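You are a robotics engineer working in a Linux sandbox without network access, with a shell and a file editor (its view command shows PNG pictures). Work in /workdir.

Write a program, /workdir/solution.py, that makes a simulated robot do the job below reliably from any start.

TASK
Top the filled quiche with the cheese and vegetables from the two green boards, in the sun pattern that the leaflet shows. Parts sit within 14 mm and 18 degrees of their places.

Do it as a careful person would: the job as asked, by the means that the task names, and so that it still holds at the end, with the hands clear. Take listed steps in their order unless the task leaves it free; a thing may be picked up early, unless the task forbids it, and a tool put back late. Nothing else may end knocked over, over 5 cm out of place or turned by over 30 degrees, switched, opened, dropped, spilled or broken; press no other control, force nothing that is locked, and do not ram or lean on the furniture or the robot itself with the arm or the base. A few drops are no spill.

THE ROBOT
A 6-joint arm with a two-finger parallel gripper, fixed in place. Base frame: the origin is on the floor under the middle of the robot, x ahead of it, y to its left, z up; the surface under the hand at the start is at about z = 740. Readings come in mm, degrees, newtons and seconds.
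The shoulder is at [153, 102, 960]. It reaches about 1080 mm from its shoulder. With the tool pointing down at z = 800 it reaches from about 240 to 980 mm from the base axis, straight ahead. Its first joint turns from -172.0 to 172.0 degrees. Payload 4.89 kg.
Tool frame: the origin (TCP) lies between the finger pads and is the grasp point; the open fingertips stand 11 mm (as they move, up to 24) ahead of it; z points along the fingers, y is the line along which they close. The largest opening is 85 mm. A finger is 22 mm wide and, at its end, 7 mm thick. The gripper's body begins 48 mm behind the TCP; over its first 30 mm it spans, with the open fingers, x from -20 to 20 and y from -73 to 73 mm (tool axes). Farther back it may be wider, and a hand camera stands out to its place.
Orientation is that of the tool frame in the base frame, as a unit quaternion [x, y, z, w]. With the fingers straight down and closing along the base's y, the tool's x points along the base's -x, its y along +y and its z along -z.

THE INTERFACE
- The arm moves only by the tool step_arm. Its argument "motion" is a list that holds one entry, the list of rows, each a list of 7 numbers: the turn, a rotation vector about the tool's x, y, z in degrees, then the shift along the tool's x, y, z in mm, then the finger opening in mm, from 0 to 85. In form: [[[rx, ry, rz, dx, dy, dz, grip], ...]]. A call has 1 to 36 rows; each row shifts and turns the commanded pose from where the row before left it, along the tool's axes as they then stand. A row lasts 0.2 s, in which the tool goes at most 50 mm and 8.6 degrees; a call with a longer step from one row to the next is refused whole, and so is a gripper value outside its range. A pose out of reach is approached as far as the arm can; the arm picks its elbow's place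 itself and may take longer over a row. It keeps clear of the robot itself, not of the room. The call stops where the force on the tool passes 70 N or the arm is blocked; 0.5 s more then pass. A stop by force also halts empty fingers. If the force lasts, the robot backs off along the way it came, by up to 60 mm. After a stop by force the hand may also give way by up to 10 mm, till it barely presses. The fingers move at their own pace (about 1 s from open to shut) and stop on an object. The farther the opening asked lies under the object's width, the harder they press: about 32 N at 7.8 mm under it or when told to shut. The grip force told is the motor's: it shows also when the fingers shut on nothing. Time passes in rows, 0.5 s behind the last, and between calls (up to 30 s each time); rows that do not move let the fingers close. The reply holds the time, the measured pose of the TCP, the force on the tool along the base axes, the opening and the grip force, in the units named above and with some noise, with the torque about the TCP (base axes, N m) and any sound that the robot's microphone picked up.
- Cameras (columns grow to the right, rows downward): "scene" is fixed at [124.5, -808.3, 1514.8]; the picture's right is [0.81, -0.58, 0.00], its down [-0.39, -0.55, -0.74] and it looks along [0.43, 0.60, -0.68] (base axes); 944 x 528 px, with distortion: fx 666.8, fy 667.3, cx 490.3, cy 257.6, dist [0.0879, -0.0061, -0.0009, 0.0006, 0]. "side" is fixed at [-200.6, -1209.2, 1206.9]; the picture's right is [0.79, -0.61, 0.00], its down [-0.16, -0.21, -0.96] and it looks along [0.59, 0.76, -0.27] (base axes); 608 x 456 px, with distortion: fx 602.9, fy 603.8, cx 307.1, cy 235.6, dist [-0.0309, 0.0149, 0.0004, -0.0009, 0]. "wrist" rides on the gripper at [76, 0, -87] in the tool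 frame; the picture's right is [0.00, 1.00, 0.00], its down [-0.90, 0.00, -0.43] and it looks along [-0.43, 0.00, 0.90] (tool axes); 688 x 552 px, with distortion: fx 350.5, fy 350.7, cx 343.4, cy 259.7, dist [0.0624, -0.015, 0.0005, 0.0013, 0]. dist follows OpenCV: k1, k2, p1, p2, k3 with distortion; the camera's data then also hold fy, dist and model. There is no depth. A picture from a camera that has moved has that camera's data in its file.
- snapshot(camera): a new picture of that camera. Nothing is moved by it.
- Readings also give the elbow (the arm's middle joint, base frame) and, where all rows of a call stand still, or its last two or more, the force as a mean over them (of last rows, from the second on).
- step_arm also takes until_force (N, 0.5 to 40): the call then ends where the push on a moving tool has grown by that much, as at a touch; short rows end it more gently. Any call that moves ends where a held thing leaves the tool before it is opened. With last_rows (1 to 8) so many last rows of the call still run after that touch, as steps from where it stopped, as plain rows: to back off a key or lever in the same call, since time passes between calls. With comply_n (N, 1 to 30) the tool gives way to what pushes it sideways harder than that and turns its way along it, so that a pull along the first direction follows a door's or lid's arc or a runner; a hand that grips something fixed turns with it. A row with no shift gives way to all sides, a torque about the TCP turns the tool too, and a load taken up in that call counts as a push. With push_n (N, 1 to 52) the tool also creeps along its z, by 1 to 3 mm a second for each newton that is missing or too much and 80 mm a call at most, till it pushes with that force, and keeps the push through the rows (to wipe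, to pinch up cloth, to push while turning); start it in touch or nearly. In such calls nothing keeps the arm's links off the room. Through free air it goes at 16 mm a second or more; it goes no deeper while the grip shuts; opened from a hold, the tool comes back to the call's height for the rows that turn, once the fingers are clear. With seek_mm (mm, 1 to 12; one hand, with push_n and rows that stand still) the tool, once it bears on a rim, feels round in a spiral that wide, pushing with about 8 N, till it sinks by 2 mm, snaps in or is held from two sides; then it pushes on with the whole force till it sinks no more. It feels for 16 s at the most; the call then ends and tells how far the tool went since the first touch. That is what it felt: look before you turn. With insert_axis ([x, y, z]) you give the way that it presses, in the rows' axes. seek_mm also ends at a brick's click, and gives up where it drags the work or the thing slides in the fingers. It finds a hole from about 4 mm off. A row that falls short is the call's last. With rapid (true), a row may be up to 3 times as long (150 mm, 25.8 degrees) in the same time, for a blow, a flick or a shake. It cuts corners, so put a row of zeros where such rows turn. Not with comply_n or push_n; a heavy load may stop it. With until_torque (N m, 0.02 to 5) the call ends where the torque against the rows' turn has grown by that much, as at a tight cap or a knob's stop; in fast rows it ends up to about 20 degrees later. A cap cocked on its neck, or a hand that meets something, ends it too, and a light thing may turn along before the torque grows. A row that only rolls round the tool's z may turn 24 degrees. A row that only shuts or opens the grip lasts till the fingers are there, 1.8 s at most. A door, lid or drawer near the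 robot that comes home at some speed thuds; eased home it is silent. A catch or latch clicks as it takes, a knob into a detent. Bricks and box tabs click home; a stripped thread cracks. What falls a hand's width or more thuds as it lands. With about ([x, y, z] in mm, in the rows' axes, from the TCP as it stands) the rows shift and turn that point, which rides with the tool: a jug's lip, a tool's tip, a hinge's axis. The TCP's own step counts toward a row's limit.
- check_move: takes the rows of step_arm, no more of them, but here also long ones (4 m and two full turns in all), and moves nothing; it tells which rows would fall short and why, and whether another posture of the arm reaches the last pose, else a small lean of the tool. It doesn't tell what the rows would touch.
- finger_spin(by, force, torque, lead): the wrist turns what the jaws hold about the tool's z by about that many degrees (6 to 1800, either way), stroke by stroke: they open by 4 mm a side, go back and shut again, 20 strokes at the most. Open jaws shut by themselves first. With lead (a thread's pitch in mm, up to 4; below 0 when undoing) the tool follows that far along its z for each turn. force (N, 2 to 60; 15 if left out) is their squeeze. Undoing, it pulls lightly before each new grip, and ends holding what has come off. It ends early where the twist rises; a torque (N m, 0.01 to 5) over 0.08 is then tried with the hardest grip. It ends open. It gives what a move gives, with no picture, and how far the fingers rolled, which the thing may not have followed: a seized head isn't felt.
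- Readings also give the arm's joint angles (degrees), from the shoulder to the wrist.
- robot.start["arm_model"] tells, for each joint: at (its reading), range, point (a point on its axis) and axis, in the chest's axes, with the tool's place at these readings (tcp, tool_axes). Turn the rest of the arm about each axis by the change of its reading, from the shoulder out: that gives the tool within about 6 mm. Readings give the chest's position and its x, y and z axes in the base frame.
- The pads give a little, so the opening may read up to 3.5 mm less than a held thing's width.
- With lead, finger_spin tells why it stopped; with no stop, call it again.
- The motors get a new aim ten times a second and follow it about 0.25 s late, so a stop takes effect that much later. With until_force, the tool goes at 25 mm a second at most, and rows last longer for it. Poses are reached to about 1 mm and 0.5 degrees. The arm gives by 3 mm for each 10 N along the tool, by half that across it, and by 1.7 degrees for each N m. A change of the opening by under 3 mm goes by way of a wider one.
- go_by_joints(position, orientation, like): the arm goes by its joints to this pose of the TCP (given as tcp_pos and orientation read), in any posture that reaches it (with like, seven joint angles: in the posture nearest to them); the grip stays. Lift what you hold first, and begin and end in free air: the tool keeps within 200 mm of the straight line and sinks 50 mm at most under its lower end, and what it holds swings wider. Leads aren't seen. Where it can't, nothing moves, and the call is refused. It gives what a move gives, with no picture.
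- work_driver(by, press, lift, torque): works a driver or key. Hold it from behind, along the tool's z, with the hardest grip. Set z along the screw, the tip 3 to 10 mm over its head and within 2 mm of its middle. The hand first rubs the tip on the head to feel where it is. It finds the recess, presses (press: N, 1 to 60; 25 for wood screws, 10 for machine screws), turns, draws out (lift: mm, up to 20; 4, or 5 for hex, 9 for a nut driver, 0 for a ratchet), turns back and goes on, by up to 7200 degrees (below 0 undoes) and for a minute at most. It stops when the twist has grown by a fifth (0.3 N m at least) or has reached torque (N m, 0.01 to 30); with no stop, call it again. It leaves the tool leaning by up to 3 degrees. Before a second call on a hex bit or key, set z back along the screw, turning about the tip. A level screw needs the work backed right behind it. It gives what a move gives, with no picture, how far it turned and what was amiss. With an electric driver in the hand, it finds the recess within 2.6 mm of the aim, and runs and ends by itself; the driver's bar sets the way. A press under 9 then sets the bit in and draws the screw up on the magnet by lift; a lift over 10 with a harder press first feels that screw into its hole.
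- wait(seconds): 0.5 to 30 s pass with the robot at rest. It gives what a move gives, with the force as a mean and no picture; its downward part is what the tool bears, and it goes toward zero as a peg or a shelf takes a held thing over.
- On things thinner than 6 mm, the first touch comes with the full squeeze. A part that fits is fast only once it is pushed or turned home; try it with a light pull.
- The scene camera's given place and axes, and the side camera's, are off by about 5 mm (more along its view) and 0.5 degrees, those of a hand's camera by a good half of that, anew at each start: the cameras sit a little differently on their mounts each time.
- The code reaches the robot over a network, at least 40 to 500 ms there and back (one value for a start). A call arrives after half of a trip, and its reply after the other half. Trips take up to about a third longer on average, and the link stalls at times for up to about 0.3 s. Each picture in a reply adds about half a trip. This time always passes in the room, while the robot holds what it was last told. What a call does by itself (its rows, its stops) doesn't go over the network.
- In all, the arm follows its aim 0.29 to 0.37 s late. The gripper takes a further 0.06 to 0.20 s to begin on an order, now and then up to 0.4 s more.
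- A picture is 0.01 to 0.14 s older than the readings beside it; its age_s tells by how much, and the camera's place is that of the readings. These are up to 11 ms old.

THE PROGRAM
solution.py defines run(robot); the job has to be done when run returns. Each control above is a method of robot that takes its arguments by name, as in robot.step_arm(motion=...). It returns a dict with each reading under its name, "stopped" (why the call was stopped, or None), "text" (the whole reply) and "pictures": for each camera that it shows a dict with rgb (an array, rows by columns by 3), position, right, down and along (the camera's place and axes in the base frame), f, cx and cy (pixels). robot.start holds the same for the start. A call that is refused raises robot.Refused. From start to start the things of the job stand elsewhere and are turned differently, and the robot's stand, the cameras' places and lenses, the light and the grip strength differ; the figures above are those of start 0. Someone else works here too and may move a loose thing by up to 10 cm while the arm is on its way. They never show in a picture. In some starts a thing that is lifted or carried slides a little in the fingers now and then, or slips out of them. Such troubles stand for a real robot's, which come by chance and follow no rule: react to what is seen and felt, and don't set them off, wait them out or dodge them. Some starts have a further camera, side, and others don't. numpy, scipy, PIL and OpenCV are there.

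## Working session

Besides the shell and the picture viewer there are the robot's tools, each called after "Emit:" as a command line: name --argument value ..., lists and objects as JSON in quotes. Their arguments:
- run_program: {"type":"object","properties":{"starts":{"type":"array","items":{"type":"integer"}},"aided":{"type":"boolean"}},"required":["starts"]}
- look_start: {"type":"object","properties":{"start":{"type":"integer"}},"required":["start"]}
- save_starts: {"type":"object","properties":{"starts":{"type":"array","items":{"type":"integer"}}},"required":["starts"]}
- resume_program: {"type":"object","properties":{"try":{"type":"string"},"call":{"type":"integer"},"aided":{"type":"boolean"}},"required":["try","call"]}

Start 0 reads:
clock: 0.0
tcp_pos: [531.4, -246.4, 987.2]
orientation: [0.0, 1.0, 0.0, 0.0]
force: [0.0, -0.2, 0.0]
ft_torque: [0.01, 0.0, 0.02]
opening: 84.8
finger_force: 0.2
joint angles: [-42.2, 7.2, 0.0, 105.6, 112.9, 90.0, -42.2]
elbow: [103.8, -30.3, 1381.5]
chest position: [0.1, 0.0, 960.1]
chest axes: [[1.0, 0.0, 0.0], [0.0, 1.0, 0.0], [0.0, 0.0, 1.0]]
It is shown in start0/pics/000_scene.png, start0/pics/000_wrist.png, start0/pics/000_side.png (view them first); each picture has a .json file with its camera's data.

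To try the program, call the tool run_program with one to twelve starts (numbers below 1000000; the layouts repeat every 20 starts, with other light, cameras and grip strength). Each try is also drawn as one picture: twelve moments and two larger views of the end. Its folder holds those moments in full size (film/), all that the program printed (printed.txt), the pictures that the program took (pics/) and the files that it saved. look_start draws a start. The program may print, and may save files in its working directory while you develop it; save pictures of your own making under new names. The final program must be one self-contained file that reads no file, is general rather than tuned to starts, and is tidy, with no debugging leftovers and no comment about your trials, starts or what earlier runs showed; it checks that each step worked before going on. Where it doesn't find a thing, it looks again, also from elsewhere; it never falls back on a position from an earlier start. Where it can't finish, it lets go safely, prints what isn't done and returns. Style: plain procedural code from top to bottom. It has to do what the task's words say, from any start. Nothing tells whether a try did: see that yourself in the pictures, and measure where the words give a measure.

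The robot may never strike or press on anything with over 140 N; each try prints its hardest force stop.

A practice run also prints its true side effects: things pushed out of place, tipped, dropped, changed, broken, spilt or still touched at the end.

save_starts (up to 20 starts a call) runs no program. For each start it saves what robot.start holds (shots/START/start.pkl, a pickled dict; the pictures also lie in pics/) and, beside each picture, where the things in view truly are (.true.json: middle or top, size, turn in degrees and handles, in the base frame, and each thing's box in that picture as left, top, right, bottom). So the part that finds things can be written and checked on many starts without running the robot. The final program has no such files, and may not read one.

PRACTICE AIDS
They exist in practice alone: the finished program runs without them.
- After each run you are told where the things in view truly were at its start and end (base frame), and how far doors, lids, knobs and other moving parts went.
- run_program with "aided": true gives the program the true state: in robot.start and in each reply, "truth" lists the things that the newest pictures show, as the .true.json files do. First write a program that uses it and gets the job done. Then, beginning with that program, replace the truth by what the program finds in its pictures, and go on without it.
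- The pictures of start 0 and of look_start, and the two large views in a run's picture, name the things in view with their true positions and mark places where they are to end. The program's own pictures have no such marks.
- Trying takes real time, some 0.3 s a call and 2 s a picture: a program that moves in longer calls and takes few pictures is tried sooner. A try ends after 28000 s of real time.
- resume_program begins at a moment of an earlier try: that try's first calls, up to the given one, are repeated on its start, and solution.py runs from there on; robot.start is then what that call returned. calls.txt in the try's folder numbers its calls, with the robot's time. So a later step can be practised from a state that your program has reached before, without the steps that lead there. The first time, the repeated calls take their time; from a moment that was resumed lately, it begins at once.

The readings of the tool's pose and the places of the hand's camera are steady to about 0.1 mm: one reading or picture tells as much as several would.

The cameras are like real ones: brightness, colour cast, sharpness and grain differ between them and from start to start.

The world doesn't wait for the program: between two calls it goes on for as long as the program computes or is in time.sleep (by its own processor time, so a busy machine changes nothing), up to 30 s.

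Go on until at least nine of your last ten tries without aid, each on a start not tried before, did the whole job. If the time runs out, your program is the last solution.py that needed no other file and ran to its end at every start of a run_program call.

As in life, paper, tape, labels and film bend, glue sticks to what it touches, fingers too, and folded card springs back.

```bash
cd /workdir; ls -laR . | head -50; cat start0/pics/*.json; nproc; python3 -c "import cv2, scipy, numpy; print(cv2.__version__, scipy.__version__, numpy.__version__)"
```

```text
.:
total 16
drwxr-xr-x  4 agent agent 4096 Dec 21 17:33 .
drwxr-xr-x 22 root  root  4096 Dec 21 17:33 ..
drwxr-xr-x  2 agent agent 4096 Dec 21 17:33 pics
drwxr-xr-x  3 agent agent 4096 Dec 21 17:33 start0

./pics:
total 8
drwxr-xr-x 2 agent agent 4096 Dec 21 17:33 .
drwxr-xr-x 4 agent agent 4096 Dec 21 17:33 ..

./start0:
total 12
drwxr-xr-x 3 agent agent 4096 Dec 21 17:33 .
drwxr-xr-x 4 agent agent 4096 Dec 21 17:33 ..
drwxr-xr-x 2 agent agent 4096 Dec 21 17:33 pics

./start0/pics:
total 1524
drwxr-xr-x 2 agent agent   4096 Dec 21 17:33 .
drwxr-xr-x 3 agent agent   4096 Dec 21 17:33 ..
-rw-r--r-- 1 agent agent    275 Jan  1  1970 000_scene.json
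-rw-r--r-- 1 agent agent 708850 Jan  1  1970 000_scene.png
-rw-r--r-- 1 agent agent    276 Jan  1  1970 000_side.json
-rw-r--r-- 1 agent agent 367825 Jan  1  1970 000_side.png
-rw-r--r-- 1 agent agent    272 Jan  1  1970 000_wrist.json
-rw-r--r-- 1 agent agent 454820 Jan  1  1970 000_wrist.png
{"position": [124.5, -808.3, 1514.8], "right": [0.815, -0.5795, 0.0], "down": [-0.3923, -0.5517, -0.7361], "along": [0.4265, 0.5999, -0.6769], "f": 666.8, "cx": 490.3, "cy": 257.6, "fy": 667.3, "dist": [0.0879, -0.0061, -0.0009, 0.0006, 0], "model": "radial", "age_s": 0.122}{"position": [-200.6, -1209.2, 1206.9], "right": [0.793, -0.6093, 0.0], "down": [-0.1622, -0.211, -0.9639], "along": [0.5873, 0.7644, -0.2661], "f": 602.9, "cx": 307.1, "cy": 235.6, "fy": 603.8, "dist": [-0.0309, 0.0149, 0.0004, -0.0009, 0], "model": "radial", "age_s": 0.114}{"position": [454.5, -246.9, 1073.3], "right": [0.0007, 1.0, -0.0008], "down": [0.9025, -0.0003, 0.4306], "along": [0.4306, -0.001, -0.9025], "f": 350.5, "cx": 343.4, "cy": 259.7, "fy": 350.7, "dist": [0.0624, -0.015, 0.0005, 0.0013, 0], "model": "radial", "age_s": 0.023}2
4.12.0 1.16.1 2.3.5
```

View /workdir/start0/pics/000_scene.png

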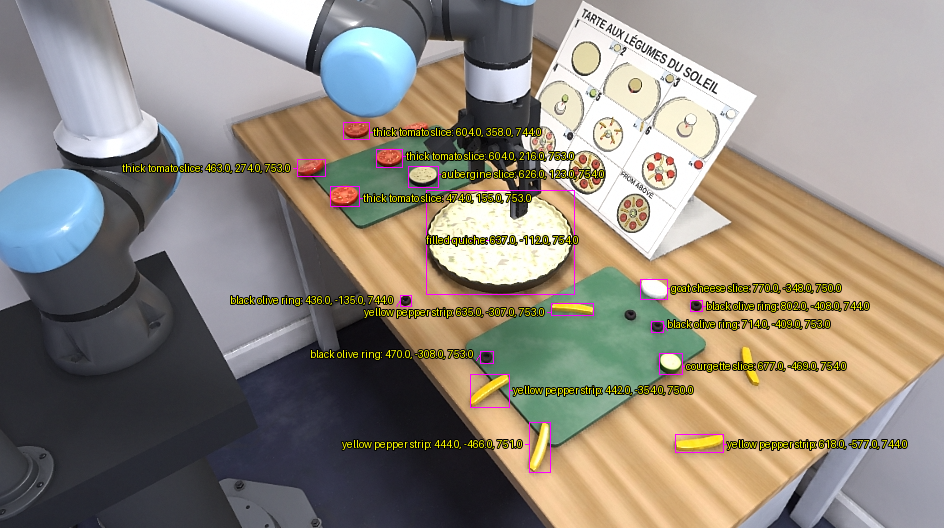

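View /workdir/start0/pics/000_wrist.png

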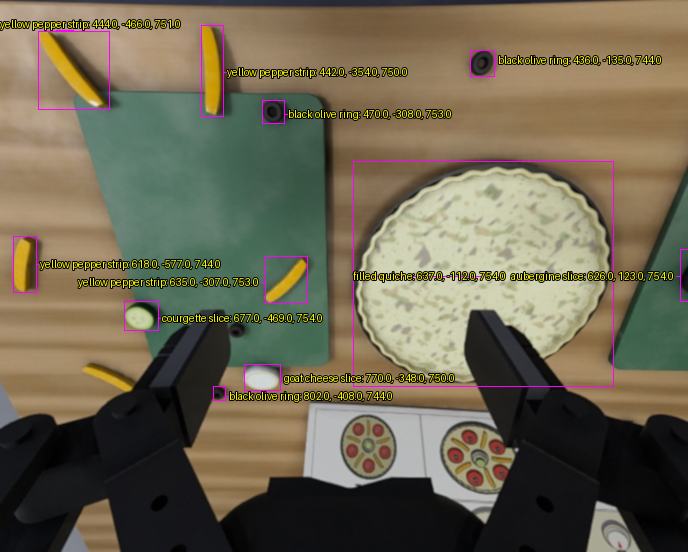

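View /workdir/start0/pics/000_side.png

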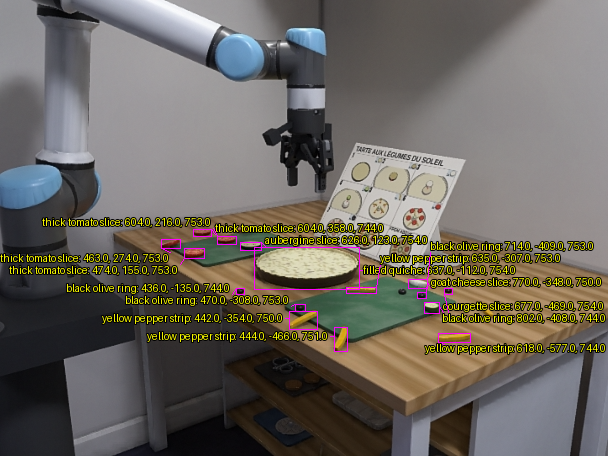

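Emit:
save_starts --starts '[0,1,2,3,4,5,6,7,8,9,10,11,12,13,14,15,16,17,18,19]'

```text
shots/0: start.pkl, pics/000_scene.true.json, pics/000_wrist.true.json, pics/000_side.true.json
shots/1: start.pkl, pics/000_scene.true.json, pics/000_wrist.true.json, pics/000_side.true.json
shots/2: start.pkl, pics/000_scene.true.json, pics/000_wrist.true.json, pics/000_side.true.json
shots/3: start.pkl, pics/000_scene.true.json, pics/000_wrist.true.json, pics/000_side.true.json
shots/4: start.pkl, pics/000_scene.true.json, pics/000_wrist.true.json, pics/000_side.true.json
shots/5: start.pkl, pics/000_scene.true.json, pics/000_wrist.true.json, pics/000_side.true.json
shots/6: start.pkl, pics/000_scene.true.json, pics/000_wrist.true.json, pics/000_side.true.json
shots/7: start.pkl, pics/000_scene.true.json, pics/000_wrist.true.json, pics/000_side.true.json
shots/8: start.pkl, pics/000_scene.true.json, pics/000_wrist.true.json, pics/000_side.true.json
shots/9: start.pkl, pics/000_scene.true.json, pics/000_wrist.true.json, pics/000_side.true.json
shots/10: start.pkl, pics/000_scene.true.json, pics/000_wrist.true.json, pics/000_side.true.json
shots/11: start.pkl, pics/000_scene.true.json, pics/000_wrist.true.json, pics/000_side.true.json
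shots/12: start.pkl, pics/000_scene.true.json, pics/000_wrist.true.json, pics/000_side.true.json
shots/13: start.pkl, pics/000_scene.true.json, pics/000_wrist.true.json, pics/000_side.true.json
shots/14: start.pkl, pics/000_scene.true.json, pics/000_wrist.true.json, pics/000_side.true.json
shots/15: start.pkl, pics/000_scene.true.json, pics/000_wrist.true.json, pics/000_side.true.json
shots/16: start.pkl, pics/000_scene.true.json, pics/000_wrist.true.json, pics/000_side.true.json
shots/17: start.pkl, pics/000_scene.true.json, pics/000_wrist.true.json, pics/000_side.true.json
shots/18: start.pkl, pics/000_scene.true.json, pics/000_wrist.true.json, pics/000_side.true.json
shots/19: start.pkl, pics/000_scene.true.json, pics/000_wrist.true.json, pics/000_side.true.json
```

```bash
cd /workdir; ls shots/0 shots/0/pics; cat shots/0/pics/000_scene.true.json; echo; python3 -c "
import pickle
s=pickle.load(open('shots/0/start.pkl','rb'))
for k,v in s.items():
    if k=='pictures':
        for c,p in v.items(): print(c,{a:(b.shape if a=='rgb' else b) for a,b in p.items()})
    else: print(k,v)
"
```

```text
shots/0:
pics
start.pkl

shots/0/pics:
000_scene.json
000_scene.png
000_scene.true.json
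000_side.json
000_side.png
000_side.true.json
000_wrist.json
000_wrist.png
000_wrist.true.json
{"time_s": 0.0, "things": [{"name": "filled quiche", "centre": [637.0, -112.0, 754.0], "size": [250.0, 250.0, 29.0], "yaw": -86.0, "tilt": 0, "foot_top_z": [740.0, 769.0], "box": [426, 190, 574, 294]}, {"name": "aubergine slice", "centre": [626.0, 123.0, 754.0], "size": [56.0, 56.0, 10.0], "yaw": -61.0, "tilt": 0, "foot_top_z": [749.0, 759.0], "box": [408, 166, 438, 187]}, {"name": "goat cheese slice", "centre": [770.0, -348.0, 750.0], "size": [42.0, 42.0, 10.0], "yaw": -102.0, "tilt": 15, "foot_top_z": [739.0, 762.0], "box": [640, 279, 667, 299]}, {"name": "courgette slice", "centre": [677.0, -469.0, 754.0], "size": [31.0, 31.0, 10.0], "yaw": 171.0, "tilt": 0, "foot_top_z": [749.0, 759.0], "box": [659, 353, 682, 374]}, {"name": "thick tomato slice", "centre": [604.0, 358.0, 744.0], "size": [52.0, 52.0, 9.0], "yaw": 149.0, "tilt": 0, "foot_top_z": [740.0, 749.0], "box": [343, 122, 369, 139]}, {"name": "yellow pepper strip", "centre": [442.0, -354.0, 750.0], "size": [64.0, 13.0, 9.0], "yaw": 177.0, "tilt": 12, "foot_top_z": [739.0, 762.0], "box": [470, 374, 509, 407]}, {"name": "black olive ring", "centre": [802.0, -408.0, 744.0], "size": [18.0, 18.0, 8.0], "yaw": 95.0, "tilt": 0, "foot_top_z": [740.0, 748.0], "box": [690, 300, 702, 311]}, {"name": "thick tomato slice", "centre": [463.0, 274.0, 753.0], "size": [52.0, 52.0, 9.0], "yaw": -73.0, "tilt": 21, "foot_top_z": [739.0, 768.0], "box": [297, 159, 325, 176]}, {"name": "yellow pepper strip", "centre": [635.0, -307.0, 753.0], "size": [64.0, 13.0, 9.0], "yaw": 137.0, "tilt": 0, "foot_top_z": [749.0, 758.0], "box": [551, 303, 593, 315]}, {"name": "black olive ring", "centre": [436.0, -135.0, 744.0], "size": [18.0, 18.0, 8.0], "yaw":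 -40.0, "tilt": 0, "foot_top_z": [740.0, 748.0], "box": [400, 295, 411, 306]}, {"name": "thick tomato slice", "centre": [604.0, 216.0, 753.0], "size": [52.0, 52.0, 9.0], "yaw": 10.0, "tilt": 0, "foot_top_z": [749.0, 758.0], "box": [376, 149, 402, 167]}, {"name": "yellow pepper strip", "centre": [444.0, -466.0, 751.0], "size": [64.0, 13.0, 9.0], "yaw": 35.0, "tilt": 13, "foot_top_z": [739.0, 762.0], "box": [529, 422, 550, 472]}, {"name": "black olive ring", "centre": [470.0, -308.0, 753.0], "size": [18.0, 18.0, 8.0], "yaw": 35.0, "tilt": 0, "foot_top_z": [749.0, 757.0], "box": [480, 351, 493, 363]}, {"name": "thick tomato slice", "centre": [474.0, 155.0, 753.0], "size": [52.0, 52.0, 9.0], "yaw": 48.0, "tilt": 0, "foot_top_z": [749.0, 758.0], "box": [330, 186, 359, 206]}, {"name": "yellow pepper strip", "centre": [618.0, -577.0, 744.0], "size": [64.0, 13.0, 9.0], "yaw": -25.0, "tilt": 0, "foot_top_z": [740.0, 749.0], "box": [675, 434, 723, 452]}, {"name": "black olive ring", "centre": [714.0, -409.0, 753.0], "size": [18.0, 18.0, 8.0], "yaw": -128.0, "tilt": 0, "foot_top_z": [749.0, 757.0], "box": [651, 321, 663, 332]}]}
stopped None
text clock: 0.0
tcp_pos: [531.4, -246.4, 987.2]
orientation: [0.0, 1.0, 0.0, 0.0]
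force: [0.0, -0.2, 0.0]
ft_torque: [0.01, 0.0, 0.02]
opening: 84.8
finger_force: 0.2
joint angles: [-42.2, 7.2, 0.0, 105.6, 112.9, 90.0, -42.2]
elbow: [103.8, -30.3, 1381.5]
chest position: [0.1, 0.0, 960.1]
chest axes: [[1.0, 0.0, 0.0], [0.0, 1.0, 0.0], [0.0, 0.0, 1.0]]
clock 0.0
tcp_pos [531.4, -246.4, 987.2]
orientation [0.0, 1.0, 0.0, 0.0]
force [0.0, -0.2, 0.0]
ft_torque [0.01, 0.0, 0.02]
opening 84.8
finger_force 0.2
joint angles [-42.2, 7.2, 0.0, 105.6, 112.9, 90.0, -42.2]
elbow [103.8, -30.3, 1381.5]
chest position [0.1, 0.0, 960.1]
chest axes [[1.0, 0.0, 0.0], [0.0, 1.0, 0.0], [0.0, 0.0, 1.0]]
scene {'position': array([ 124.5, -808.3, 1514.8]), 'right': array([ 0.815 , -0.5795,  0.    ]), 'down': array([-0.3923, -0.5517, -0.7361]), 'along': array([ 0.4265,  0.5999, -0.6769]), 'f': 666.8, 'cx': 490.3, 'cy': 257.6, 'fy': 667.3, 'dist': array([ 0.0879, -0.0061, -0.0009,  0.0006,  0.    ]), 'model': 'radial', 'age_s': 0.122, 'rgb': (528, 944, 3)}
wrist {'position': array([ 454.5, -246.9, 1073.3]), 'right': array([ 7.e-04,  1.e+00, -8.e-04]), 'down': array([ 9.025e-01, -3.000e-04,  4.306e-01]), 'along': array([ 0.4306, -0.001 , -0.9025]), 'f': 350.5, 'cx': 343.4, 'cy': 259.7, 'fy': 350.7, 'dist': array([ 0.0624, -0.015 ,  0.0005,  0.0013,  0.    ]), 'model': 'radial', 'age_s': 0.023, 'rgb': (552, 688, 3)}
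side {'position': array([ -200.6, -1209.2,  1206.9]), 'right': array([ 0.793 , -0.6093,  0.    ]), 'down': array([-0.1622, -0.211 , -0.9639]), 'along': array([ 0.5873,  0.7644, -0.2661]), 'f': 602.9, 'cx': 307.1, 'cy': 235.6, 'fy': 603.8, 'dist': array([-0.0309,  0.0149,  0.0004, -0.0009,  0.    ]), 'model': 'radial', 'age_s': 0.114, 'rgb': (456, 608, 3)}
arm_model {'at': [-42.2, 7.24, 0.0, 105.63, 112.87, 90.0, -42.2], 'range': [[-170.0, 170.0], [-95.0, 112.0], [0.0, 0.0], [2.0, 164.0], [-66.0, 273.0], [-170.0, 170.0], [-175.0, 175.0]], 'point': [[60.0, 0.0, 0.0], [152.7, 102.2, 0.0], [152.7, 102.2, 0.0], [104.4, -30.8, 421.6], [371.9, -273.4, 269.3], [457.3, -179.3, 269.3], [531.3, -246.5, 169.2]], 'axis': [[0.0, 0.0, 1.0], [0.6717, 0.7408, 0.0], [0.0, 0.0, 0.0], [0.6717, 0.7408, 0.0], [-0.6717, -0.7408, 0.0], [-0.7408, 0.6717, 0.0], [0.0, 0.0, -1.0]], 'slides': [False, False, False, False, False, False, False], 'tcp': [531.3, -246.5, 27.2], 'tool_axes': [[-1.0, 0.0, 0.0], [0.0, 1.0, 0.0], [0.0, 0.0, -1.0]]}
```

```bash
cd /workdir; mkdir -p v; python3 -c "
import cv2,numpy as np
im=cv2.imread('shots/0/pics/000_scene.png')
cv2.imwrite('v/a.png',cv2.resize(im[0:270,510:770],None,fx=4,fy=4,interpolation=cv2.INTER_CUBIC))
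for k in range(0,20,4):
    ims=[cv2.imread(f'shots/{i}/pics/000_scene.png') for i in range(k,k+4)]
    print([i.shape for i in ims])
    ims=[cv2.resize(i,(944,528)) for i in ims]
    cv2.imwrite(f'v/sc{k}.png',np.vstack([np.hstack(ims[:2]),np.hstack(ims[2:])]))
"
```

```text
[(528, 944, 3), (528, 944, 3), (528, 944, 3), (528, 944, 3)]
[(528, 944, 3), (528, 944, 3), (528, 944, 3), (528, 944, 3)]
[(528, 944, 3), (528, 944, 3), (528, 944, 3), (528, 944, 3)]
[(528, 944, 3), (528, 944, 3), (528, 944, 3), (528, 944, 3)]
[(528, 944, 3), (528, 944, 3), (528, 944, 3), (528, 944, 3)]
```

View /workdir/v/a.png

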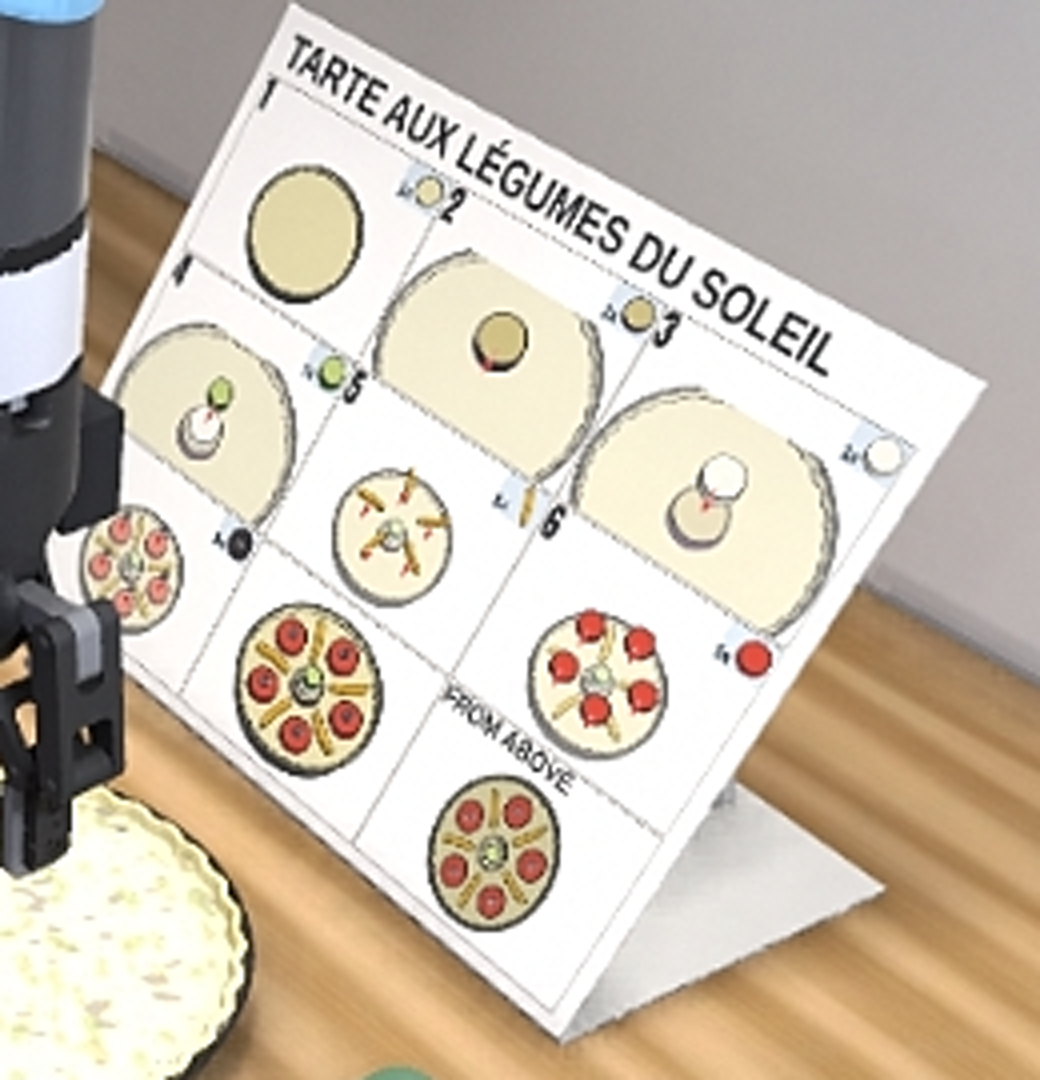

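View /workdir/v/sc0.png

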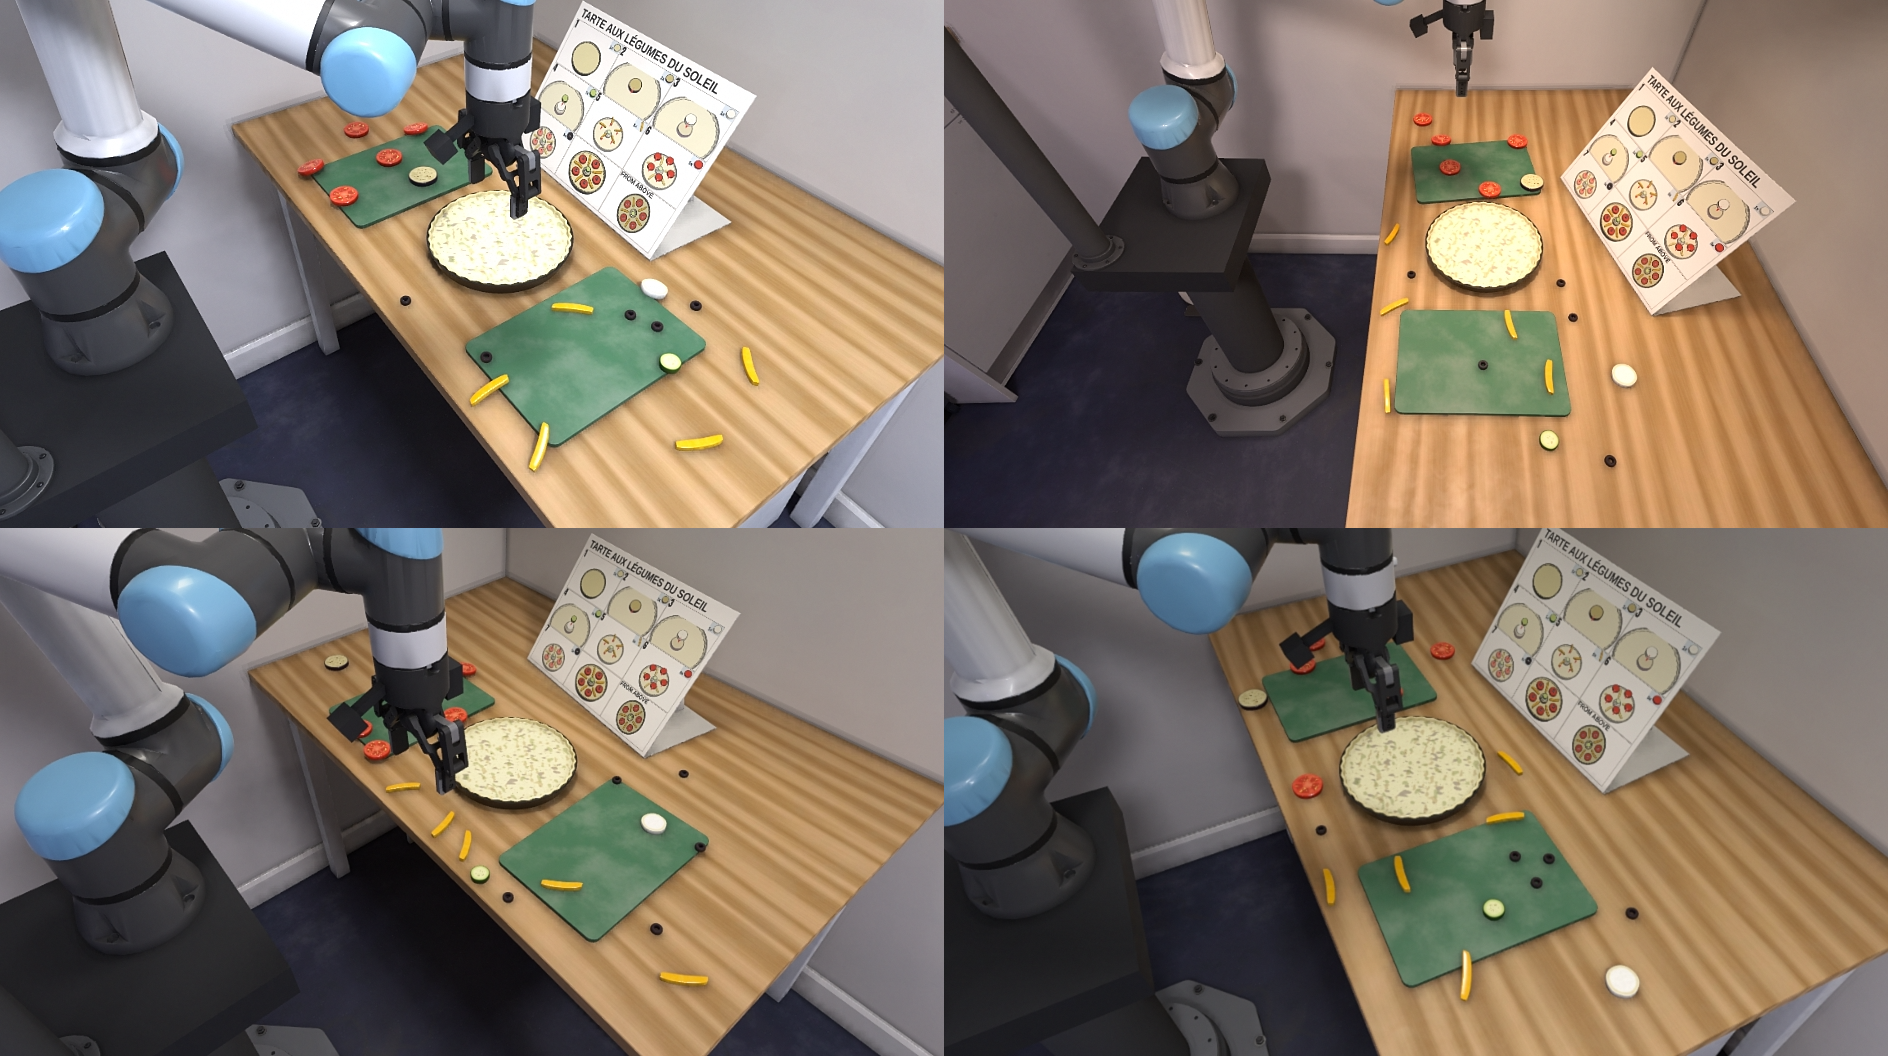

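View /workdir/v/sc4.png

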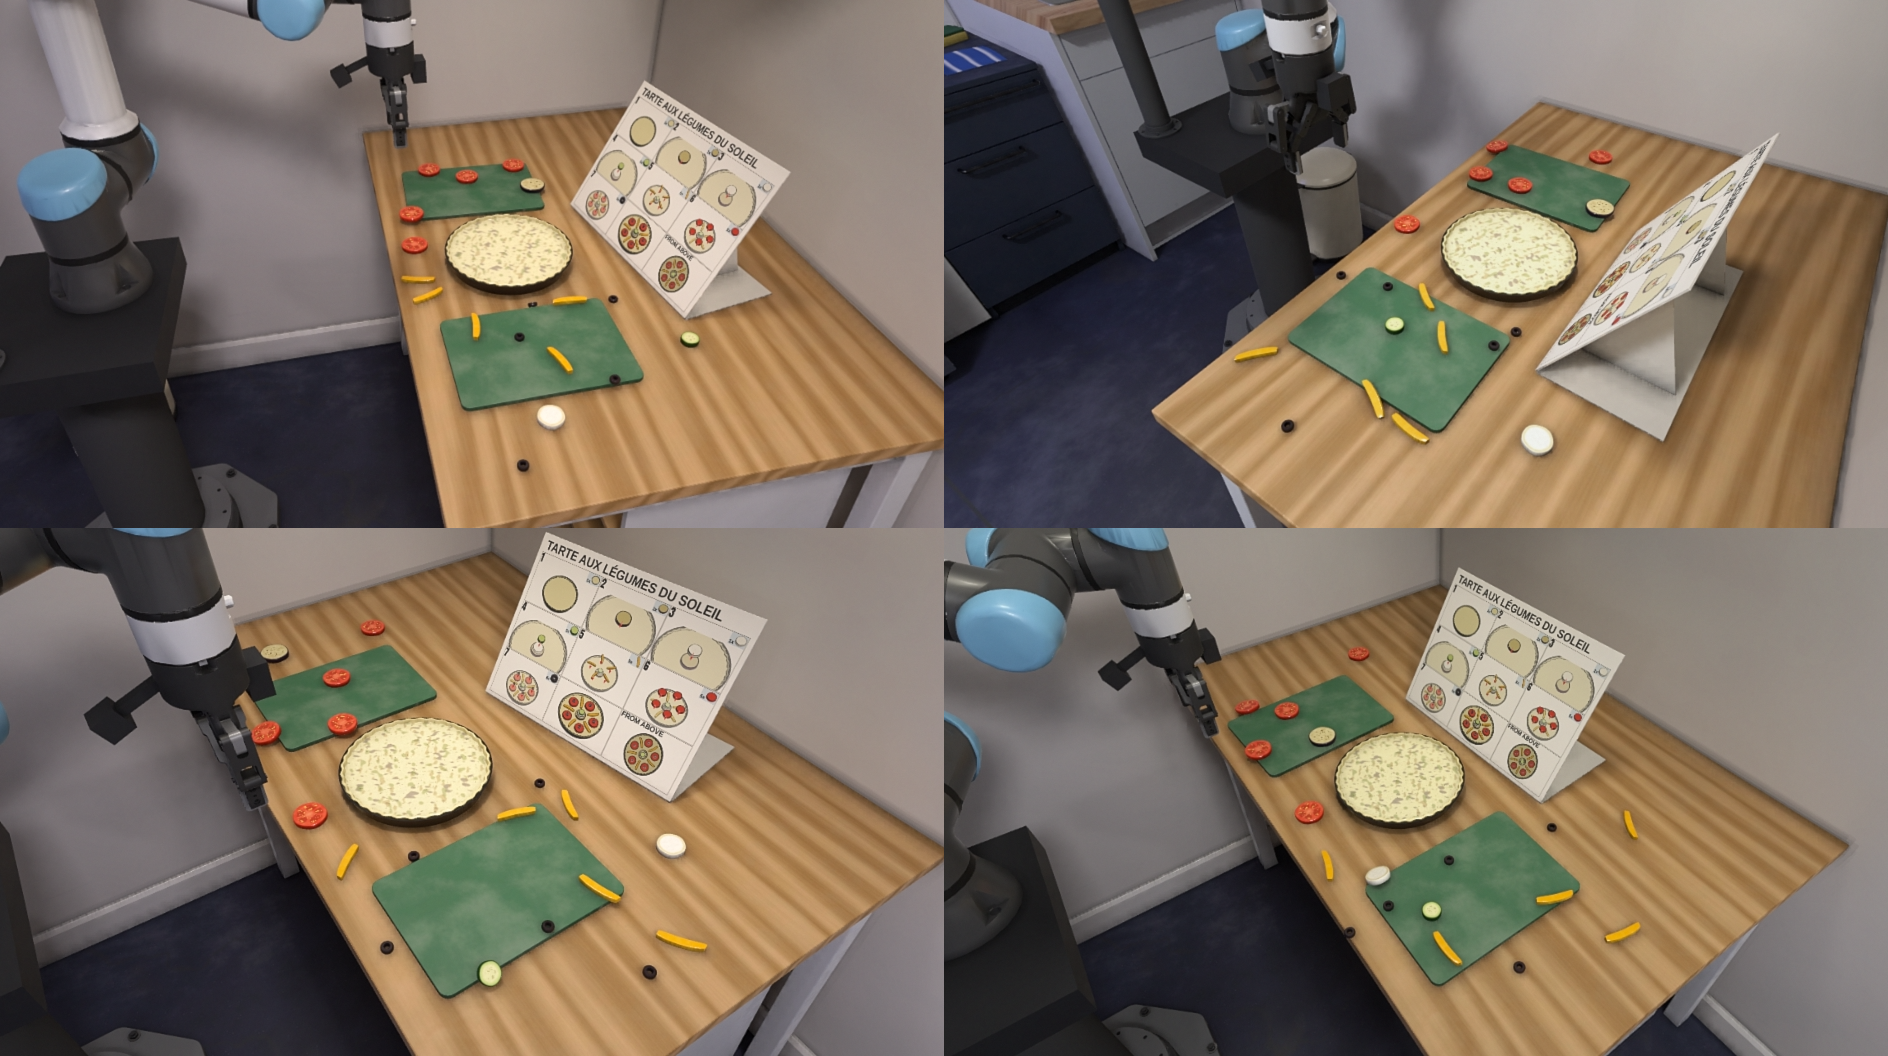

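View /workdir/v/sc8.png

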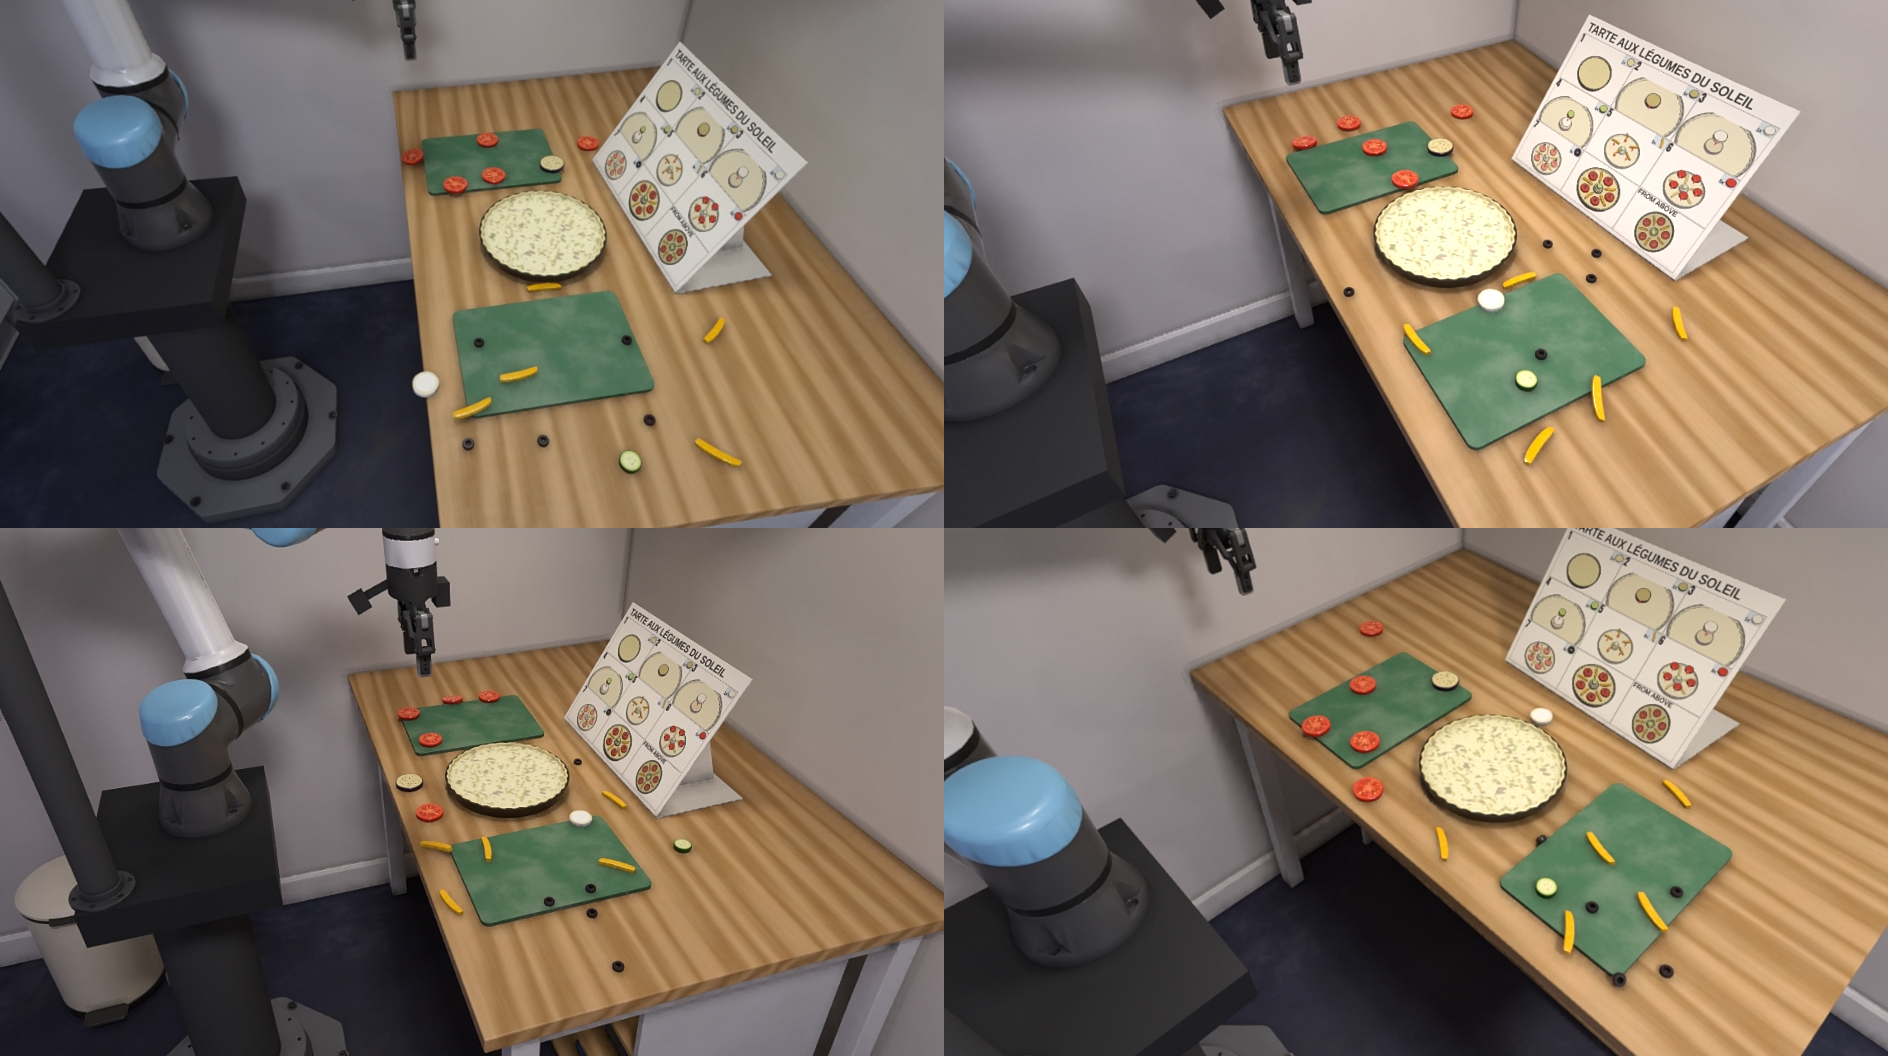

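```bash
cd /workdir; python3 -c "
import json,pickle,glob,collections
for i in range(20):
    s=pickle.load(open(f'shots/{i}/start.pkl','rb'))
    T={}
    for f in glob.glob(f'shots/{i}/pics/*.true.json'):
        for t in json.load(open(f))['things']: T[(t['name'],tuple(t['centre']))]=t
    c=collections.Counter(k[0].split()[-2] for k in T)
    q=[t for t in T.values() if 'quiche' in t['name']][0]
    xs=[t['centre'][0] for t in T.values()];ys=[t['centre'][1] for t in T.values()]
    print(i,s['tcp_pos'],s['orientation'],list(s['pictures']),q['centre'],q['yaw'],q['foot_top_z'],q['size'],min(xs),max(xs),min(ys),max(ys),len(T),[t['tilt'] for t in T.values() if t['tilt']], s['pictures']['scene']['position'],s['arm_model']['point'][:2],s['chest position'],s['pictures']['wrist']['f'])
    if i==0: print(c)
    print('   ',set((t['name'],tuple(t['size'])) for t in T.values()) if i<2 else '')
"
```

```text
0 [531.4, -246.4, 987.2] [0.0, 1.0, 0.0, 0.0] ['scene', 'wrist', 'side'] [637.0, -112.0, 754.0] -86.0 [740.0, 769.0] [250.0, 250.0, 29.0] 436.0 802.0 -577.0 358.0 16 [15, 12, 21, 13] [ 124.5 -808.3 1514.8] [[60.0, 0.0, 0.0], [152.7, 102.2, 0.0]] [0.1, 0.0, 960.1] 350.5
Counter({'tomato': 4, 'pepper': 4, 'olive': 4, 'filled': 1, 'aubergine': 1, 'cheese': 1, 'courgette': 1})
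    {('yellow pepper strip', (64.0, 13.0, 9.0)), ('aubergine slice', (56.0, 56.0, 10.0)), ('filled quiche', (250.0, 250.0, 29.0)), ('thick tomato slice', (52.0, 52.0, 9.0)), ('goat cheese slice', (42.0, 42.0, 10.0)), ('black olive ring', (18.0, 18.0, 8.0)), ('courgette slice', (31.0, 31.0, 10.0))}
1 [620.8, 87.2, 1037.4] [0.0, 1.0, 0.0, 0.0] ['scene', 'wrist', 'side'] [676.0, -100.0, 754.0] -90.0 [740.0, 769.0] [250.0, 250.0, 29.0] 477.0 909.0 -545.0 376.0 16 [12, 83] [ 577.  -842.5 1583.7] [[60.0, 0.0, 0.0], [71.6, 137.5, 0.0]] [0.1, 0.0, 960.0] 350.5
    {('yellow pepper strip', (64.0, 13.0, 9.0)), ('aubergine slice', (56.0, 56.0, 10.0)), ('filled quiche', (250.0, 250.0, 29.0)), ('thick tomato slice', (52.0, 52.0, 9.0)), ('goat cheese slice', (42.0, 42.0, 10.0)), ('black olive ring', (18.0, 18.0, 8.0)), ('courgette slice', (31.0, 31.0, 10.0))}
2 [375.0, -239.4, 1043.6] [0.0, 1.0, 0.0, 0.0] ['scene', 'wrist', 'side'] [687.0, -60.0, 754.0] -95.0 [740.0, 769.0] [250.0, 250.0, 29.0] 471.0 920.0 -545.0 476.0 16 [] [  93.  -689.4 1503.8] [[60.0, 0.0, 0.0], [175.9, 75.0, 0.0]] [-0.0, 0.0, 960.1] 350.5
    
3 [527.0, -119.0, 1026.2] [0.0, 1.0, 0.0, 0.0] ['scene', 'wrist', 'side'] [626.0, 0.0, 754.0] -90.0 [740.0, 769.0] [250.0, 250.0, 29.0] 426.0 829.0 -468.0 451.0 16 [11] [ 333.2 -719.7 1536.8] [[60.0, 0.0, 0.0], [130.0, 118.9, 0.0]] [-0.1, 0.1, 959.9] 350.5
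    
4 [575.1, 5.0, 1039.2] [0.0, 1.0, 0.0, 0.0] ['scene', 'wrist', 'side'] [776.0, 0.0, 754.0] -90.0 [740.0, 769.0] [250.0, 250.0, 29.0] 590.0 1016.0 -492.0 370.0 16 [] [  459.5 -1126.7  1580.1] [[60.0, 0.0, 0.0], [94.6, 133.6, 0.0]] [-0.1, -0.0, 959.9] 350.5
    
5 [553.5, -293.3, 1021.0] [0.0, 1.0, 0.0, 0.0] ['scene', 'wrist', 'side'] [749.0, -43.0, 754.0] -87.0 [740.0, 769.0] [250.0, 250.0, 29.0] 529.0 969.0 -532.0 392.0 16 [25, 12] [1087.  -778.1 1435.2] [[60.0, 0.0, 0.0], [156.3, 98.9, 0.0]] [-0.0, 0.0, 960.0] 350.5
    
6 [442.1, -288.9, 1043.1] [0.0, 1.0, 0.0, 0.0] ['scene', 'wrist', 'side'] [726.0, -100.0, 754.0] -90.0 [740.0, 769.0] [250.0, 250.0, 29.0] 532.0 965.0 -574.0 374.0 16 [36] [ 381.5 -842.4 1507.5] [[60.0, 0.0, 0.0], [170.7, 82.4, 0.0]] [-0.2, -0.0, 959.8] 350.5
    
7 [450.1, 0.0, 987.5] [-0.001, 1.0, 0.0, 0.0] ['scene', 'wrist', 'side'] [744.0, -94.0, 754.0] -92.0 [740.0, 769.0] [250.0, 250.0, 29.0] 533.0 1023.0 -569.0 343.0 16 [27, 12] [ 332.9 -780.5 1543.9] [[60.0, 0.0, 0.0], [107.4, 129.6, 0.0]] [-0.1, 0.1, 960.0] 350.5
    
8 [541.7, 143.9, 1050.2] [0.0, 1.0, 0.0, 0.0] ['scene', 'wrist', 'side'] [759.0, -105.0, 754.0] -89.0 [740.0, 769.0] [250.0, 250.0, 29.0] 497.0 996.0 -588.0 210.0 16 [10, 1] [ 510.5 -923.9 1552.2] [[60.0, 0.0, 0.0], [57.1, 138.0, 0.0]] [-0.1, 0.0, 959.9] 350.5
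    
9 [534.4, 168.9, 1042.0] [0.0, 1.0, 0.0, 0.0] ['scene', 'wrist', 'side'] [726.0, 0.0, 754.0] -90.0 [740.0, 769.0] [250.0, 250.0, 29.0] 525.0 973.0 -405.0 398.0 16 [11, 12, 178] [ 317.8 -692.2 1476.2] [[60.0, 0.0, 0.0], [50.0, 137.6, 0.0]] [0.1, 0.1, 960.0] 350.5
    
10 [434.4, -106.5, 1088.4] [0.0, 1.0, 0.0, 0.0] ['scene', 'wrist', 'side'] [626.0, 0.0, 754.0] -90.0 [740.0, 769.0] [250.0, 250.0, 29.0] 421.0 857.0 -512.0 383.0 16 [13, 10] [  220.4 -1148.1  1543.2] [[60.0, 0.0, 0.0], [141.1, 111.7, 0.0]] [0.0, -0.0, 960.0] 350.5
    
11 [487.0, 267.6, 1012.5] [0.0, 1.0, 0.0, 0.0] ['scene', 'wrist', 'side'] [676.0, -150.0, 754.0] -90.0 [740.0, 769.0] [250.0, 250.0, 29.0] 492.0 854.0 -560.0 342.0 16 [44, 1, 48] [  59.6 -657.  1521.2] [[60.0, 0.0, 0.0], [20.5, 132.2, 0.0]] [0.1, -0.2, 960.0] 350.5
    
12 [333.7, -407.2, 1006.7] [0.0, 1.0, 0.0, 0.0] ['scene', 'wrist', 'side'] [711.0, -5.0, 754.0] 1.0 [740.0, 769.0] [250.0, 250.0, 29.0] 519.0 971.0 -499.0 501.0 16 [15, 28] [ 387.  -741.  1560.8] [[60.0, 0.0, 0.0], [191.2, 42.8, 0.0]] [-0.1, -0.2, 959.9] 350.5
    
13 [440.7, -307.6, 1027.9] [0.0, 1.0, 0.0, 0.0] ['scene', 'wrist', 'side'] [772.0, 16.0, 754.0] -90.0 [740.0, 769.0] [250.0, 250.0, 29.0] 595.0 968.0 -445.0 393.0 16 [21, 12, 12, 16, 12] [ 579.1 -759.7 1535.4] [[60.0, 0.0, 0.0], [172.8, 79.5, 0.0]] [-0.1, 0.1, 960.1] 350.5
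    
14 [560.2, -15.5, 1065.7] [0.0, 1.0, 0.0, 0.0] ['scene', 'wrist', 'side'] [767.0, -34.0, 754.0] -89.0 [740.0, 769.0] [250.0, 250.0, 29.0] 581.0 976.0 -535.0 339.0 16 [31, 19, 178, 14, 14] [ 454.7 -627.2 1657.5] [[60.0, 0.0, 0.0], [101.1, 131.7, 0.0]] [0.1, -0.0, 960.0] 350.5
    
15 [411.8, 428.4, 1075.4] [0.0, 1.0, 0.0, 0.0] ['scene', 'wrist', 'side'] [776.0, 50.0, 754.0] -90.0 [740.0, 769.0] [250.0, 250.0, 29.0] 588.0 1035.0 -434.0 522.0 16 [12, 17, 178] [ 261.1 -320.  1707.3] [[60.0, 0.0, 0.0], [-22.3, 110.8, 0.0]] [0.0, -0.0, 960.0] 350.5
    
16 [413.0, -192.3, 1050.4] [0.0, 1.0, -0.001, -0.001] ['scene', 'wrist', 'side'] [667.0, -47.0, 754.0] -84.0 [740.0, 769.0] [250.0, 250.0, 29.0] 474.0 946.0 -539.0 469.0 16 [13, 90, 12] [   58.2 -1034.   1666.2] [[60.0, 0.0, 0.0], [162.5, 92.3, 0.0]] [-0.1, -0.0, 960.0] 350.5
    
17 [572.4, -19.8, 1069.5] [0.0, 1.0, 0.0, 0.0] ['scene', 'wrist', 'side'] [678.0, -58.0, 754.0] -91.0 [740.0, 769.0] [250.0, 250.0, 29.0] 476.0 886.0 -478.0 442.0 16 [14] [ 325.  -625.6 1635.9] [[60.0, 0.0, 0.0], [101.2, 131.7, 0.0]] [-0.1, 0.3, 960.0] 350.5
    
18 [532.2, -120.4, 1041.1] [0.0, 1.0, 0.0, 0.0] ['scene', 'wrist', 'side'] [776.0, -50.0, 754.0] -90.0 [740.0, 769.0] [250.0, 250.0, 29.0] 587.0 952.0 -555.0 441.0 16 [32, 11, 90, 178, 45] [ 251.2 -689.7 1628.7] [[60.0, 0.0, 0.0], [129.6, 119.2, 0.0]] [0.0, -0.0, 959.9] 350.5
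    
19 [500.4, -105.8, 1059.2] [0.0, 1.0, 0.0, 0.0] ['scene', 'wrist', 'side'] [750.0, -84.0, 754.0] -92.0 [740.0, 769.0] [250.0, 250.0, 29.0] 566.0 908.0 -583.0 282.0 16 [18, 90] [ -32.3 -553.9 1448.9] [[60.0, 0.0, 0.0], [130.5, 118.6, 0.0]] [-0.1, 0.0, 960.0] 350.5
    
```

```bash
cd /workdir; python3 -c "
import json,pickle,glob,collections,cv2,numpy as np
tiles=[]
for i in range(20):
    T={}
    im=cv2.imread(f'shots/{i}/pics/000_scene.png')
    for t in json.load(open(f'shots/{i}/pics/000_scene.true.json'))['things']:
        if t['tilt']>15: 
            print(i,t['name'],t['centre'],t['tilt'],t['foot_top_z'])
            b=t['box'];cx=(b[0]+b[2])//2;cy=(b[1]+b[3])//2
            c=cv2.getRectSubPix(im,(60,60),(cx,cy));c=cv2.resize(c,None,fx=4,fy=4,interpolation=cv2.INTER_CUBIC)
            cv2.putText(c,f'{i} {t[\"tilt\"]}',(5,20),0,0.7,(255,255,255),2);tiles.append(c)
while len(tiles)%7: tiles.append(tiles[0]*0)
cv2.imwrite('v/a.png',np.vstack([np.hstack(tiles[k:k+7]) for k in range(0,len(tiles),7)]))
"
```

```text
0 thick tomato slice [463.0, 274.0, 753.0] 21 [739.0, 768.0]
1 yellow pepper strip [492.0, -443.0, 747.0] 83 [739.0, 754.0]
5 yellow pepper strip [749.0, -432.0, 751.0] 25 [739.0, 763.0]
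6 courgette slice [620.0, -478.0, 753.0] 36 [739.0, 767.0]
7 goat cheese slice [588.0, -263.0, 754.0] 27 [737.0, 771.0]
9 yellow pepper strip [637.0, -405.0, 745.0] 178 [740.0, 749.0]
11 black olive ring [507.0, -526.0, 749.0] 44 [739.0, 759.0]
11 black olive ring [615.0, -310.0, 749.0] 48 [737.0, 761.0]
12 courgette slice [646.0, -381.0, 752.0] 28 [737.0, 766.0]
13 courgette slice [623.0, -386.0, 750.0] 21 [738.0, 763.0]
13 thick tomato slice [913.0, 221.0, 752.0] 16 [739.0, 764.0]
14 courgette slice [734.0, -211.0, 752.0] 31 [739.0, 765.0]
14 thick tomato slice [585.0, 299.0, 753.0] 19 [740.0, 766.0]
14 yellow pepper strip [636.0, -459.0, 745.0] 178 [740.0, 749.0]
15 thick tomato slice [760.0, 430.0, 752.0] 17 [737.0, 767.0]
15 yellow pepper strip [925.0, -265.0, 745.0] 178 [740.0, 749.0]
16 black olive ring [558.0, -434.0, 749.0] 90 [736.0, 761.0]
18 courgette slice [701.0, -211.0, 752.0] 32 [738.0, 767.0]
18 black olive ring [595.0, -341.0, 749.0] 90 [738.0, 759.0]
18 yellow pepper strip [770.0, -464.0, 745.0] 178 [740.0, 749.0]
18 black olive ring [834.0, -209.0, 749.0] 45 [737.0, 761.0]
19 thick tomato slice [722.0, 282.0, 752.0] 18 [738.0, 767.0]
19 black olive ring [692.0, -254.0, 749.0] 90 [738.0, 759.0]
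```

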